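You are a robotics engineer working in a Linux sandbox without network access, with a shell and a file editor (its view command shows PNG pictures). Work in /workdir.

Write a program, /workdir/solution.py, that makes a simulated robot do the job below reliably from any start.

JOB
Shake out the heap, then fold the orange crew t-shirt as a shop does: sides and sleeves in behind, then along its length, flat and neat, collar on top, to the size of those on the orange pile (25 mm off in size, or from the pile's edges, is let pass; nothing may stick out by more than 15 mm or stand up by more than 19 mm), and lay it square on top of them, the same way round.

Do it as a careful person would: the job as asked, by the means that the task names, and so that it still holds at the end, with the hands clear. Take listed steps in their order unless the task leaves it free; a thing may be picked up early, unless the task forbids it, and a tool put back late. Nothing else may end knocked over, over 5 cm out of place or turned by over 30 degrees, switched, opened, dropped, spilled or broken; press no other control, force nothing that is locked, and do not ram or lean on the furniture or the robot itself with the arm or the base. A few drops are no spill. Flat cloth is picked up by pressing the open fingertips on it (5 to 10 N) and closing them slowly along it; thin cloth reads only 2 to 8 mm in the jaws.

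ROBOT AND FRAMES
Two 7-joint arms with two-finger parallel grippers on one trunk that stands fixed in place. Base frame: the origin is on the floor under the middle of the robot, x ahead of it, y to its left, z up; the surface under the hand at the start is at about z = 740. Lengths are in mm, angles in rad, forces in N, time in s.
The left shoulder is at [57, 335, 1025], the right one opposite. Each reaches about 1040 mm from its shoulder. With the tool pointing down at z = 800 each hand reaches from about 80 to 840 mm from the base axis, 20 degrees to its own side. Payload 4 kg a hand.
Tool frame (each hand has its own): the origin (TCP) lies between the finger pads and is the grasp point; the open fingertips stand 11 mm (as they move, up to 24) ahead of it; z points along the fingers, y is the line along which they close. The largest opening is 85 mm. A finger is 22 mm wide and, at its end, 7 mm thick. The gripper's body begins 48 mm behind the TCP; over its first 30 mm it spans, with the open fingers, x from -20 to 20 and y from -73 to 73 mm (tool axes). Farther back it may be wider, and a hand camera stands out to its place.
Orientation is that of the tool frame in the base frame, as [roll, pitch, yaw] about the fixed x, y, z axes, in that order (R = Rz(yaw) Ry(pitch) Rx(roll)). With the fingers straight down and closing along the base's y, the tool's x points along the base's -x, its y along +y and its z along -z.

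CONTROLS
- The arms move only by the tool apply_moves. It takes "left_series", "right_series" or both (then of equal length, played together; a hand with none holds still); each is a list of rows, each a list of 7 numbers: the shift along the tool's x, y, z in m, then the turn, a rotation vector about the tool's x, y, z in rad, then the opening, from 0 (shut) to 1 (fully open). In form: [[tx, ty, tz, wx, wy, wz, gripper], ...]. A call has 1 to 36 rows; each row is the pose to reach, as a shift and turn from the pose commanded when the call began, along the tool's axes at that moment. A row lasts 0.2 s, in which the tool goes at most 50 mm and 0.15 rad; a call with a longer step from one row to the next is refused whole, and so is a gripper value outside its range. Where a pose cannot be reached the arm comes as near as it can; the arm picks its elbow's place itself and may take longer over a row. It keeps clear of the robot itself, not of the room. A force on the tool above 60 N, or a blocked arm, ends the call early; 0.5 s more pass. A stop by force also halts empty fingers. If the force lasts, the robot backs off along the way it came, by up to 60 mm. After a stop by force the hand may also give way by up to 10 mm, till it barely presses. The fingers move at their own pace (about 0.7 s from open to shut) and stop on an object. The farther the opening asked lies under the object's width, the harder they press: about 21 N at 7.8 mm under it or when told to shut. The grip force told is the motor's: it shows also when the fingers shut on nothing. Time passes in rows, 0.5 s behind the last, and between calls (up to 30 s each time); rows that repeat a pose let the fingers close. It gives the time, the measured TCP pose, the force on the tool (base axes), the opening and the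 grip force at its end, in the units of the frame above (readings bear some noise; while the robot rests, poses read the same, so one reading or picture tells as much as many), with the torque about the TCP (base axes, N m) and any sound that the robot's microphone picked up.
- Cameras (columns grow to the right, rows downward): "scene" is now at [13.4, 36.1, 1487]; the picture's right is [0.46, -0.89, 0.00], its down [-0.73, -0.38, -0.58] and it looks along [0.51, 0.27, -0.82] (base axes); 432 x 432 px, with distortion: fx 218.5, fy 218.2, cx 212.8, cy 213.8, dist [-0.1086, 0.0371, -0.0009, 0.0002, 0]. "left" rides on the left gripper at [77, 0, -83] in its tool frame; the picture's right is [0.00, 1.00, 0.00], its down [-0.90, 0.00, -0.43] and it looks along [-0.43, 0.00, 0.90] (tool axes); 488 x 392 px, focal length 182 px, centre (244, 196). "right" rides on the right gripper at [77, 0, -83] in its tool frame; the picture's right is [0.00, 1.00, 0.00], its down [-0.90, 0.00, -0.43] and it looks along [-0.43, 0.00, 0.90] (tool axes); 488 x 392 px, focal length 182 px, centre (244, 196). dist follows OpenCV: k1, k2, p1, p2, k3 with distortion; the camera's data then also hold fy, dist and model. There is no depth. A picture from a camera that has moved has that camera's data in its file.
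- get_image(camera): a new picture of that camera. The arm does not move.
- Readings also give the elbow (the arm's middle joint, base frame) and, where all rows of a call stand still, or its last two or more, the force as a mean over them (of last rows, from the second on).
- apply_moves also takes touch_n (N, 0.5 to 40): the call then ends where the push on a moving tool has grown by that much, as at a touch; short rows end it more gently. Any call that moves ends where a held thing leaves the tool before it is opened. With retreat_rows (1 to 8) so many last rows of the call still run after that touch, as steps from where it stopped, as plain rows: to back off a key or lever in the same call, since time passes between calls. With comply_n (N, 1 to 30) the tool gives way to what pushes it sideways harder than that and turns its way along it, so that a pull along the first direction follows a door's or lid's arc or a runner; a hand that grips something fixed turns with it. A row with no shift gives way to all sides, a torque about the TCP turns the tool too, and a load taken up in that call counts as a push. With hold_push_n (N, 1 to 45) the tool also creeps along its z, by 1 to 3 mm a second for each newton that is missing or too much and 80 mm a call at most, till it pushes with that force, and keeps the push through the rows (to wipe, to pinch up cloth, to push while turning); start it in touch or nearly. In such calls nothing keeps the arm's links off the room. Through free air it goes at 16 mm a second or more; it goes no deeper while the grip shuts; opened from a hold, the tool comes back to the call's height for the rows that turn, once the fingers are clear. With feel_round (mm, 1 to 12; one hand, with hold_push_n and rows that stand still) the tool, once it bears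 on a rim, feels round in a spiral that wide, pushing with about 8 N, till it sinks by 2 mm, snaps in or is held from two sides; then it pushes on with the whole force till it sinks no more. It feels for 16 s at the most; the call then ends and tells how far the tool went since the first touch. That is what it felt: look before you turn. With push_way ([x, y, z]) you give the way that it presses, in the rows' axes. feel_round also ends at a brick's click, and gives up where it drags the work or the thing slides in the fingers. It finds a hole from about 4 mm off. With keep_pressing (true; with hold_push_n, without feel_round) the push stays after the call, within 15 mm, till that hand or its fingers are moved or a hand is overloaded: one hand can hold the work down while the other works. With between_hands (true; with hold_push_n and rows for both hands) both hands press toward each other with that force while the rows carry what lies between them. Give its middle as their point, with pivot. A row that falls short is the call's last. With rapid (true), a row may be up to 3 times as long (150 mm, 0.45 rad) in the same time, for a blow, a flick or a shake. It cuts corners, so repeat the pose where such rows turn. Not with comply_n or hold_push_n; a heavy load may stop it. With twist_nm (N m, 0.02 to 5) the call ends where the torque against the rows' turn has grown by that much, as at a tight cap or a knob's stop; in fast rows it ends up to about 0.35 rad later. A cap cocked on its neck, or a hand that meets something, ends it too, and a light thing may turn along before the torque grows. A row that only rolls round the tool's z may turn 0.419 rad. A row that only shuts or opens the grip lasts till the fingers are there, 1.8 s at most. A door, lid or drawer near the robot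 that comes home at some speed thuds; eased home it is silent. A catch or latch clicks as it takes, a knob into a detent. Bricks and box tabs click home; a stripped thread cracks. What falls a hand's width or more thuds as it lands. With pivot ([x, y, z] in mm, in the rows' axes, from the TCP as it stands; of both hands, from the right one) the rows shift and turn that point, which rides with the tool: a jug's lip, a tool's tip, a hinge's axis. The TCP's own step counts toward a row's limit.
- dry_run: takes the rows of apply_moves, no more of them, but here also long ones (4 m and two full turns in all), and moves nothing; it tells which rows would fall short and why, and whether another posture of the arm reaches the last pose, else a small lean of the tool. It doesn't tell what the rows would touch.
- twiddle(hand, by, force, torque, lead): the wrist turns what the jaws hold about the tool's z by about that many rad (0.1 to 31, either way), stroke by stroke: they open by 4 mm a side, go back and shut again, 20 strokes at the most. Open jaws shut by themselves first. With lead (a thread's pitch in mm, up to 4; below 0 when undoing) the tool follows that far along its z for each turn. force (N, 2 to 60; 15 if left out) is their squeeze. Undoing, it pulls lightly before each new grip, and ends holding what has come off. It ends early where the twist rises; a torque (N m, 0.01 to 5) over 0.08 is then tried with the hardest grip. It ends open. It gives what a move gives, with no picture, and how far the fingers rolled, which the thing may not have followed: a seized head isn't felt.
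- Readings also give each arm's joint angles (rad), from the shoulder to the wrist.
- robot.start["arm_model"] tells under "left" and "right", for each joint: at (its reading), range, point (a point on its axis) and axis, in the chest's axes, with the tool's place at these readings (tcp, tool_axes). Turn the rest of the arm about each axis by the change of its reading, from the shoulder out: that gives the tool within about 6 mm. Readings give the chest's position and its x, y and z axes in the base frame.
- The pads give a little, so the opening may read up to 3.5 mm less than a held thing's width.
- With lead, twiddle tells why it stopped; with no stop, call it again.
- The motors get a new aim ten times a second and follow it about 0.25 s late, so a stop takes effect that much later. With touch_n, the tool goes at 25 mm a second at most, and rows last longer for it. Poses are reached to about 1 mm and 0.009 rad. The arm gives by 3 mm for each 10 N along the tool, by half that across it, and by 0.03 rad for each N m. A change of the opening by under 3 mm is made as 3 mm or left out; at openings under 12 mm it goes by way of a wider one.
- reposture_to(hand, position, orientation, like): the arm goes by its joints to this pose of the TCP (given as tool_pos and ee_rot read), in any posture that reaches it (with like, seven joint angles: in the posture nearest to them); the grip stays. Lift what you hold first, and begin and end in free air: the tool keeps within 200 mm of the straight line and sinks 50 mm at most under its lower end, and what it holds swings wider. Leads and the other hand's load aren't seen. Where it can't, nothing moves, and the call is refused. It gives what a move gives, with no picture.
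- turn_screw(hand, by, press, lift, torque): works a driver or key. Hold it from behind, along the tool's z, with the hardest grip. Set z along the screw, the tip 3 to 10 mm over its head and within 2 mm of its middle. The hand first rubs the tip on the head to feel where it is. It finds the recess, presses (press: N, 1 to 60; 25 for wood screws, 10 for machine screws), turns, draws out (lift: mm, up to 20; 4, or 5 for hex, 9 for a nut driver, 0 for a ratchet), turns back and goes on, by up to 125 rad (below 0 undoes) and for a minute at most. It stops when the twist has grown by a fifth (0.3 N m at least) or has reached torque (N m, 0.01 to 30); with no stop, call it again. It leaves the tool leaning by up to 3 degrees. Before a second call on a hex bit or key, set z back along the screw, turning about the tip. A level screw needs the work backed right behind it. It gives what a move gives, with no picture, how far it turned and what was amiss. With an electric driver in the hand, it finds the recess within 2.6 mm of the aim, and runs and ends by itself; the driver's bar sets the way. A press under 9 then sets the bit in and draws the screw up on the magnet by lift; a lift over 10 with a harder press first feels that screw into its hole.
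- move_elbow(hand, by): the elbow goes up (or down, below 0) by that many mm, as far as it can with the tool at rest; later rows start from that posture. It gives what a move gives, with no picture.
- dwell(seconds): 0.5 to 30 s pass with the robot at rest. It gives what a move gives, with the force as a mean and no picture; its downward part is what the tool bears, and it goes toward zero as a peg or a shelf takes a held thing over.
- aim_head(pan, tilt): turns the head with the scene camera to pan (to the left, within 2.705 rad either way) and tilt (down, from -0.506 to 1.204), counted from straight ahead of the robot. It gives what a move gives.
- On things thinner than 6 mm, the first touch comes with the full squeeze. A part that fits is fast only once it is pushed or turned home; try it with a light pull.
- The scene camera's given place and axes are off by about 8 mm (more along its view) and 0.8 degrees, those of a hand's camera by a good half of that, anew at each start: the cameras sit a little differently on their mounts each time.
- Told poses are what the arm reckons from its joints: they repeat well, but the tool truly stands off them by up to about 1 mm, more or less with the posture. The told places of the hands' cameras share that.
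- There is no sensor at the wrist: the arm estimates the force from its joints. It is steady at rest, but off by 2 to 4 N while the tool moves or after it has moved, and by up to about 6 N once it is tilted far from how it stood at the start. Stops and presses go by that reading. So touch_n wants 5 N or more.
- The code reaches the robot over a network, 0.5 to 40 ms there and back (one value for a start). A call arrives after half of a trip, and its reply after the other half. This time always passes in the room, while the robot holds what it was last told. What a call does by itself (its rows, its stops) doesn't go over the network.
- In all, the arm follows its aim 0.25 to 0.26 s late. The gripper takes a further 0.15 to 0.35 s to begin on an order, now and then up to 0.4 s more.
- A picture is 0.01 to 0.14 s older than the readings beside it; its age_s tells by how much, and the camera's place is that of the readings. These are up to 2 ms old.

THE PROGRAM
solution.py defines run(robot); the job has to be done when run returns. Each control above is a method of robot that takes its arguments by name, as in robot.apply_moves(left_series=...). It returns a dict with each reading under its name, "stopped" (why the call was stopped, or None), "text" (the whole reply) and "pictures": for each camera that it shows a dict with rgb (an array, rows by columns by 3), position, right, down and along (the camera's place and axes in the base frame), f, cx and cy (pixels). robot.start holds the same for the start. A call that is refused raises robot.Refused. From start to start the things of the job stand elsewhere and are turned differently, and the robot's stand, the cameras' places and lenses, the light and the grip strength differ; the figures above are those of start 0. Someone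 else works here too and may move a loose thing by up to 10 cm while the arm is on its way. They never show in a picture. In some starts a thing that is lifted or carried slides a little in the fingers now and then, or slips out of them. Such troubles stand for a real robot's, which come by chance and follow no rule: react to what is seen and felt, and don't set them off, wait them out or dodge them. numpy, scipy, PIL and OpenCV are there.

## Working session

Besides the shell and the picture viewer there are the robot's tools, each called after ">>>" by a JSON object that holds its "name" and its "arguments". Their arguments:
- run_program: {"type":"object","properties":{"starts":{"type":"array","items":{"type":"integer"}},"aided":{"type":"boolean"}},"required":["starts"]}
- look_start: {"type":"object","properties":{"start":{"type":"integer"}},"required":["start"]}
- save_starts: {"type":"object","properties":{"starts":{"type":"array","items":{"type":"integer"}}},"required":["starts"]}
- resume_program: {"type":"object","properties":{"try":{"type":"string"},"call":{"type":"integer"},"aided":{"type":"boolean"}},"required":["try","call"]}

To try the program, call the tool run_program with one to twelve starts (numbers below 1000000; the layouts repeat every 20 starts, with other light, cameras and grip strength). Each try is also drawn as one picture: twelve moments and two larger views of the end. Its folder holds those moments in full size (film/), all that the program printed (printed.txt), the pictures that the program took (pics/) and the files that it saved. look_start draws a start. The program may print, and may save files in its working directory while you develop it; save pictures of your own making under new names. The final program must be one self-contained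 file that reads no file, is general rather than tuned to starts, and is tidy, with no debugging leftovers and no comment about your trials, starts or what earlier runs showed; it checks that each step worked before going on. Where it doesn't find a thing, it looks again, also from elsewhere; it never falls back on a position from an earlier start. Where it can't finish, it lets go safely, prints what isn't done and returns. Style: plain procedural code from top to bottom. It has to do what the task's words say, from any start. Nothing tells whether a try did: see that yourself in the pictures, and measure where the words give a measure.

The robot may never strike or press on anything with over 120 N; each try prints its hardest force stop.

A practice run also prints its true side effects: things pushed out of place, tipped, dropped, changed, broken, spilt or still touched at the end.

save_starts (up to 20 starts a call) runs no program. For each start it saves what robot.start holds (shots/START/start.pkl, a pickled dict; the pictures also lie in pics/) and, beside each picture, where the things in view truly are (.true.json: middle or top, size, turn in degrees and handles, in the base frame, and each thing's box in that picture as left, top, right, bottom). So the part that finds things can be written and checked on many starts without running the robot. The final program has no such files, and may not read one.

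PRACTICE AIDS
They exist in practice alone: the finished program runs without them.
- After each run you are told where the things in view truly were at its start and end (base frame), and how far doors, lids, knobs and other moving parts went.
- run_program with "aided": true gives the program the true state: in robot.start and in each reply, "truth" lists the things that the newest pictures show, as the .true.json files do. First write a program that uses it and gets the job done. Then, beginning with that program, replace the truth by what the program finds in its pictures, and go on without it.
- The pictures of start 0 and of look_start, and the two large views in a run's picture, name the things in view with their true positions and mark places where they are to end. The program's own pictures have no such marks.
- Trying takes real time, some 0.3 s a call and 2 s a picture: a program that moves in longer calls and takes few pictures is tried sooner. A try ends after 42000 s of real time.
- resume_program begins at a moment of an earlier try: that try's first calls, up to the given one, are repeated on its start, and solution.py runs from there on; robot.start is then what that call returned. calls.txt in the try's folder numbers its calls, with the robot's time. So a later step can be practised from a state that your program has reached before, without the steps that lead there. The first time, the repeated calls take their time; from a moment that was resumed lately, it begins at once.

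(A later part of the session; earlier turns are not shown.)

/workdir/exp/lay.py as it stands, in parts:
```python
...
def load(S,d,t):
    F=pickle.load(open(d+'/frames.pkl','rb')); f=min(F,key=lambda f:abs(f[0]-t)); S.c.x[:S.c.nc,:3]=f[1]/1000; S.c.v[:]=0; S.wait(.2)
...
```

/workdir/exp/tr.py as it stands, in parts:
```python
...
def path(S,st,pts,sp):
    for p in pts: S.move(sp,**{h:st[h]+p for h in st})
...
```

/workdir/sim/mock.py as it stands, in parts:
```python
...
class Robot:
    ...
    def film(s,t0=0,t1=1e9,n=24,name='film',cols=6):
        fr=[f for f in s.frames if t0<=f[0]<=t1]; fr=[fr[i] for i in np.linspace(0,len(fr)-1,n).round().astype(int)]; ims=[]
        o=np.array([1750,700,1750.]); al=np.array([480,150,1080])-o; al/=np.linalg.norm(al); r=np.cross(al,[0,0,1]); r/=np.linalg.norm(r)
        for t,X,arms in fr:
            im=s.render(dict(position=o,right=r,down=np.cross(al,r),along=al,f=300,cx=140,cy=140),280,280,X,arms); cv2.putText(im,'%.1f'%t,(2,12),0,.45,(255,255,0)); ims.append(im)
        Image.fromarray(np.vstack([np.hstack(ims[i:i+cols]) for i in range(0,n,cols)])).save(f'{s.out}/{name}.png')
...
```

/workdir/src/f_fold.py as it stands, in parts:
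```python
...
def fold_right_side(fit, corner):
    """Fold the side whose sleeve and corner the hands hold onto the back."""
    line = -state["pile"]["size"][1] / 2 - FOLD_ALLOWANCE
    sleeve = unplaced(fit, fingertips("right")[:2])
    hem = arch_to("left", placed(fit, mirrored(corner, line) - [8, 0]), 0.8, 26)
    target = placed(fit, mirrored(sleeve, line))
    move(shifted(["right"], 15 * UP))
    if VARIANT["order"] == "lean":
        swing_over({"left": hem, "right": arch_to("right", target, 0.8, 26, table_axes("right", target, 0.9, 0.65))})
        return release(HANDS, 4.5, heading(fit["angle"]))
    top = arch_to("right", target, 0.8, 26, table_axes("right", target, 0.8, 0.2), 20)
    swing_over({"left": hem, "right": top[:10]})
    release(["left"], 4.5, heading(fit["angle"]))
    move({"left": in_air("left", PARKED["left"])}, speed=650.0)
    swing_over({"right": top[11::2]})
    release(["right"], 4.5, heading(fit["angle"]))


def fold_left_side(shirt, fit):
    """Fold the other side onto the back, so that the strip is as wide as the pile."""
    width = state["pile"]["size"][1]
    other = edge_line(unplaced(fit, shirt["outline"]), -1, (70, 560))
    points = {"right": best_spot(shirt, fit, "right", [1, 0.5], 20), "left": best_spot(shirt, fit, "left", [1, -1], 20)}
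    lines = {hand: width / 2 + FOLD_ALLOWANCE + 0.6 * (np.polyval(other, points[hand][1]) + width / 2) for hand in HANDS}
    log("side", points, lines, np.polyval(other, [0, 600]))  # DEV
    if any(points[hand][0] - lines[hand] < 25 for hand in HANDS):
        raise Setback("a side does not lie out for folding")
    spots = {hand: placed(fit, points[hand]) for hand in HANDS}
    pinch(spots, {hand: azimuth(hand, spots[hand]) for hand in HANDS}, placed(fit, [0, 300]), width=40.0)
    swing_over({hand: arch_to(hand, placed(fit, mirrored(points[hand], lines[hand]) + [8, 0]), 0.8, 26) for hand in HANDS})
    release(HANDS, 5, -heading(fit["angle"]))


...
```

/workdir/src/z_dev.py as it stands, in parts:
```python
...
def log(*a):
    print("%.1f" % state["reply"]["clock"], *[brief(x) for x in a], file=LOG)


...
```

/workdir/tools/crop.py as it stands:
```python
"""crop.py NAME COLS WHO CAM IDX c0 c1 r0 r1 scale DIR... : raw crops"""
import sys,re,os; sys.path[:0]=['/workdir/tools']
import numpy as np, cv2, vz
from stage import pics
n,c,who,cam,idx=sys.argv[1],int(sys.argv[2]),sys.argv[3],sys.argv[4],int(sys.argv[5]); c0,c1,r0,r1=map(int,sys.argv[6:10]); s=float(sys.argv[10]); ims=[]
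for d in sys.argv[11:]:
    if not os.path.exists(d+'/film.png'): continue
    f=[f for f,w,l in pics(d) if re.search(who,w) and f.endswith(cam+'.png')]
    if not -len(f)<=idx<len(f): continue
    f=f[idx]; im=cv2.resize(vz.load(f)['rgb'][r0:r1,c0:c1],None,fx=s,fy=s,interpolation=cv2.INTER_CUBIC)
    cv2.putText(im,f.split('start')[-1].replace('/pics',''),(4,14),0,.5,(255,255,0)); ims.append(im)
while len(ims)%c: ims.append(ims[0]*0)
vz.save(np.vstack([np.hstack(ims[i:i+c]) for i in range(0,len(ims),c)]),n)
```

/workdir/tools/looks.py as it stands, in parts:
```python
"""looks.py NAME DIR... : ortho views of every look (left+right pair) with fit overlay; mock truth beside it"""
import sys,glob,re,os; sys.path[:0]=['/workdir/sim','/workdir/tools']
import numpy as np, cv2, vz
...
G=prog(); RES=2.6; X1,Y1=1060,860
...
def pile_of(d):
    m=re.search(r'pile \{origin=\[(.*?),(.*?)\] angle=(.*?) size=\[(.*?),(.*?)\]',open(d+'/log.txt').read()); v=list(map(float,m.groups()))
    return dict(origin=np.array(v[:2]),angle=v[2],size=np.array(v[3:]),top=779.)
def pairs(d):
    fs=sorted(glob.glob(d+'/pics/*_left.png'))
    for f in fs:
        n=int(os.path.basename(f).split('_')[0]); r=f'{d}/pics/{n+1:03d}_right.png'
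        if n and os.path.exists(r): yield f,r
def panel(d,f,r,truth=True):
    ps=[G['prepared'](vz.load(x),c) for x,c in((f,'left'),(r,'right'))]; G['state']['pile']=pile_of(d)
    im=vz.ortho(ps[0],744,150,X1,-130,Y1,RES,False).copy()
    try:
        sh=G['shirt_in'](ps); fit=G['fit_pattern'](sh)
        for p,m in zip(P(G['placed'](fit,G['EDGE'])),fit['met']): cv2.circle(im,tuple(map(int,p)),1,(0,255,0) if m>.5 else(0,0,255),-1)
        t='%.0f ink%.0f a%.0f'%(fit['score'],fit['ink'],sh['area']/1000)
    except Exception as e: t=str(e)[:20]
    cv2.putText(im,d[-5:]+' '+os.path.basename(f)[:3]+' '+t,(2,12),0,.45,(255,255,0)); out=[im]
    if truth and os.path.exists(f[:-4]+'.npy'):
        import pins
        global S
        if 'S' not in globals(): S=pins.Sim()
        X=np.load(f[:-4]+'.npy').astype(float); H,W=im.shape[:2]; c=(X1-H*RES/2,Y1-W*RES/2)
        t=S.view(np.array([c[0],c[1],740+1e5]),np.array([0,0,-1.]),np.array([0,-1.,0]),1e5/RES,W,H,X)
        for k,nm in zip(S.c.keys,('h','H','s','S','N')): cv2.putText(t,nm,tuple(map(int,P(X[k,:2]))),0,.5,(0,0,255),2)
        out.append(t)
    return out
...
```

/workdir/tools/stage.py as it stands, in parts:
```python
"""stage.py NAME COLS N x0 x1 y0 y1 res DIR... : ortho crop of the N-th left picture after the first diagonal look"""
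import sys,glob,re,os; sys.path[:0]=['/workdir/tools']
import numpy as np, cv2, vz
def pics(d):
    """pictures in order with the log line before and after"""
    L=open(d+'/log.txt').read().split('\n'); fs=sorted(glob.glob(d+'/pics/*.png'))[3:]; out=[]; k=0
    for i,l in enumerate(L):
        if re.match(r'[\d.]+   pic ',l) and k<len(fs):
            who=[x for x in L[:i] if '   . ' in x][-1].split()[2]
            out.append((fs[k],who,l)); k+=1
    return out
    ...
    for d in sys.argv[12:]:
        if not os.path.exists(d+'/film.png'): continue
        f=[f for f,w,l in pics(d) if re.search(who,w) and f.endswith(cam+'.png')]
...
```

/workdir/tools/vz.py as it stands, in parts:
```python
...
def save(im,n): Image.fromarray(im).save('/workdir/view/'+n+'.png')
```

View /workdir/view/c1.png

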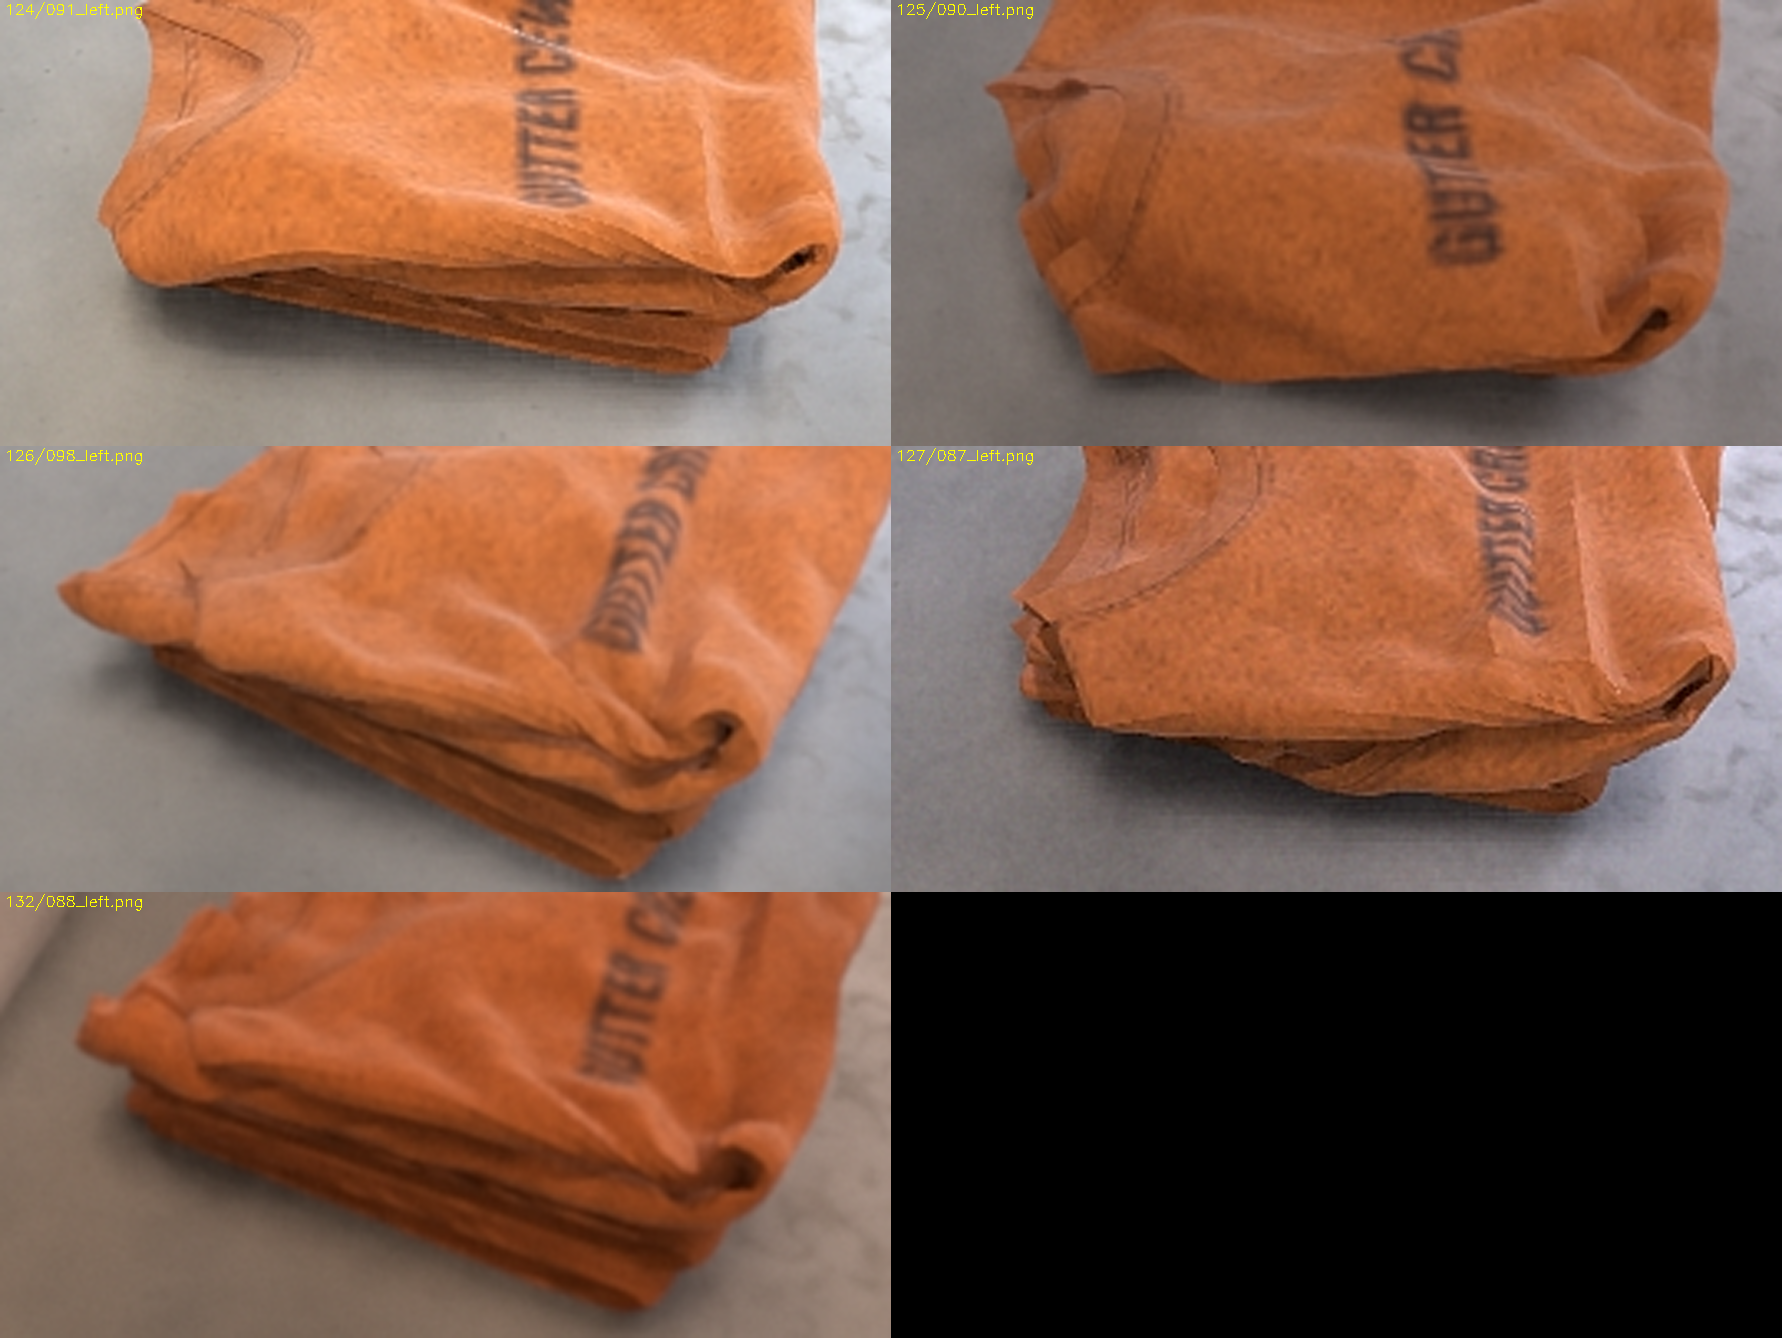

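```bash
cd /workdir && cat > tools/flap.py <<'EOF'
import sys,glob,re,os; sys.path[:0]=['/workdir/tools','/workdir/sim']
import numpy as np, cv2, vz
from stage import pics
from looks import G,pile_of
ims=[]
for d in sys.argv[1:]:
    if not os.path.exists(d+'/film.png'): continue
    f=[f for f,w,l in pics(d) if re.search('look<shake',w) and f.endswith('left.png')][-1]
    p=G['prepared'](vz.load(f),'left'); G['state']['pile']=pile_of(d); sh=G['shirt_in']([p]); fit=G['fit_pattern'](sh)
    loc=G['unplaced'](fit,sh['outline']); cr=G['edge_line'](loc,-1,(120,380))
    n=G['unit']([1,-cr[0]]); q=np.array([cr[1],0.]); c=np.array([-243.,0]); m=c-2*((c-q)@n)*n
    R=0.5; U,V=np.meshgrid(np.arange(330,110,-R),np.arange(350,570,R)); W=G['placed'](fit,np.stack([U,V],-1)); uv=G['pixels'](p,np.concatenate([W,np.full(U.shape+(1,),748)],-1))
    im=cv2.remap(p['rgb'],*uv,cv2.INTER_CUBIC).astype(float); g=im.sum(-1); g=cv2.GaussianBlur(g,(0,0),2.5)/cv2.GaussianBlur(g,(0,0),25); im=np.repeat(np.clip(150+(g-1)*900,0,255)[...,None],3,-1).astype(np.uint8).copy()
    P=lambda a:(int((330-a[0])/R),int((a[1]-350)/R))
    for u in range(150,330,50): im[::4,P((u,0))[0]]=(0,0,255); cv2.putText(im,str(u),(P((u,0))[0],10),0,.35,(255,255,0))
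    for v in range(400,570,50): im[P((0,v))[1],::4]=(0,0,255); cv2.putText(im,str(v),(0,P((0,v))[1]),0,.35,(255,255,0))
    cv2.circle(im,P(m),4,(255,0,0),-1)
    s=re.findall(r'crease.*\n.*pinch \{left=\[(\d+),(\d+)',open(d+'/log.txt').read())
    if s: cv2.circle(im,P(G['unplaced'](fit,np.array(s[0],float))),4,(0,255,0),-1)
    cv2.putText(im,d[-3:],(4,430),0,.6,(255,255,0)); ims.append(im); print(d[-3:],cr.round(2),m.round())
while len(ims)%4: ims.append(ims[0]*0)
vz.save(np.vstack([np.hstack(ims[i:i+4]) for i in range(0,len(ims),4)]),'flap')
EOF
python3 tools/flap.py runs/011_start*
```

```text
124 [ -0.91 215.45] [257. 457.]
125 [ -0.95 230.8 ] [255. 473.]
126 [ -0.97 261.62] [275. 504.]
127 [ -0.88 253.9 ] [315. 493.]
128 [ -0.99 248.22] [256. 491.]
131 [ -1.04 281.41] [262. 524.]
132 [ -0.98 248.16] [260. 491.]
133 [ -0.96 264.5 ] [285. 507.]
134 [ -0.95 245.99] [269. 488.]
135 [ -1.09 296.37] [250. 537.]
```

View /workdir/view/flap.png

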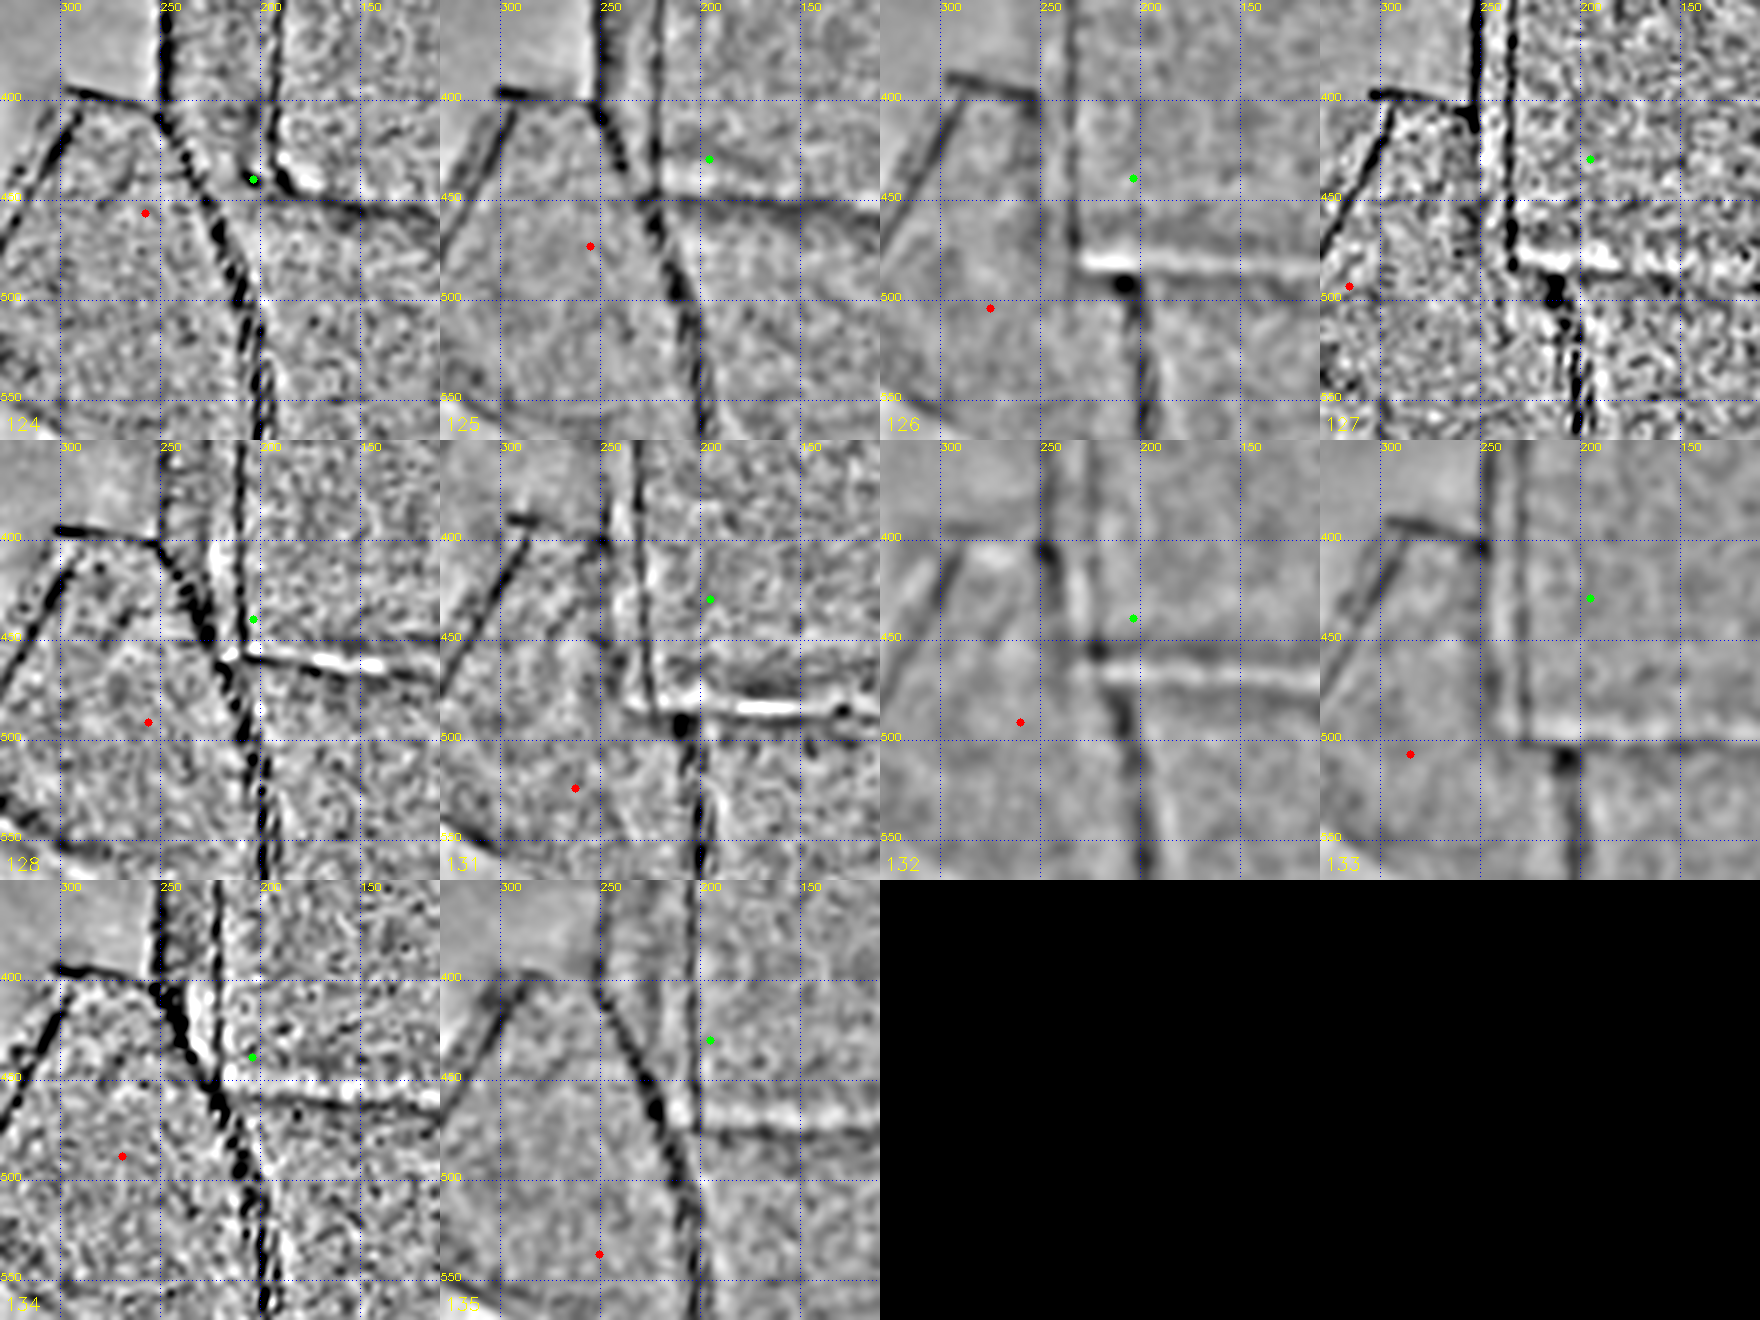

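```bash
cd /workdir && python3 tools/crop.py c1 4 "swing_over<open" scene 0 90 330 190 390 1.85 runs/011_start*; python3 tools/crop.py c2 4 "swing_over<fold_(left|len)" scene 0 90 330 190 390 1.85 runs/011_start*;  python3 tools/crop.py c3 4 "swing_over<fold_len" scene 0 90 330 190 390 1.85 runs/011_start*; python3 - <<'EOF'
from PIL import Image
import numpy as np
a,b=[np.array(Image.open('/workdir/view/%s.png'%n)) for n in ('c2','c3')]
Image.fromarray(np.vstack([a,b])).save('/workdir/view/c2.png')
EOF
```

```text
(no output)
```

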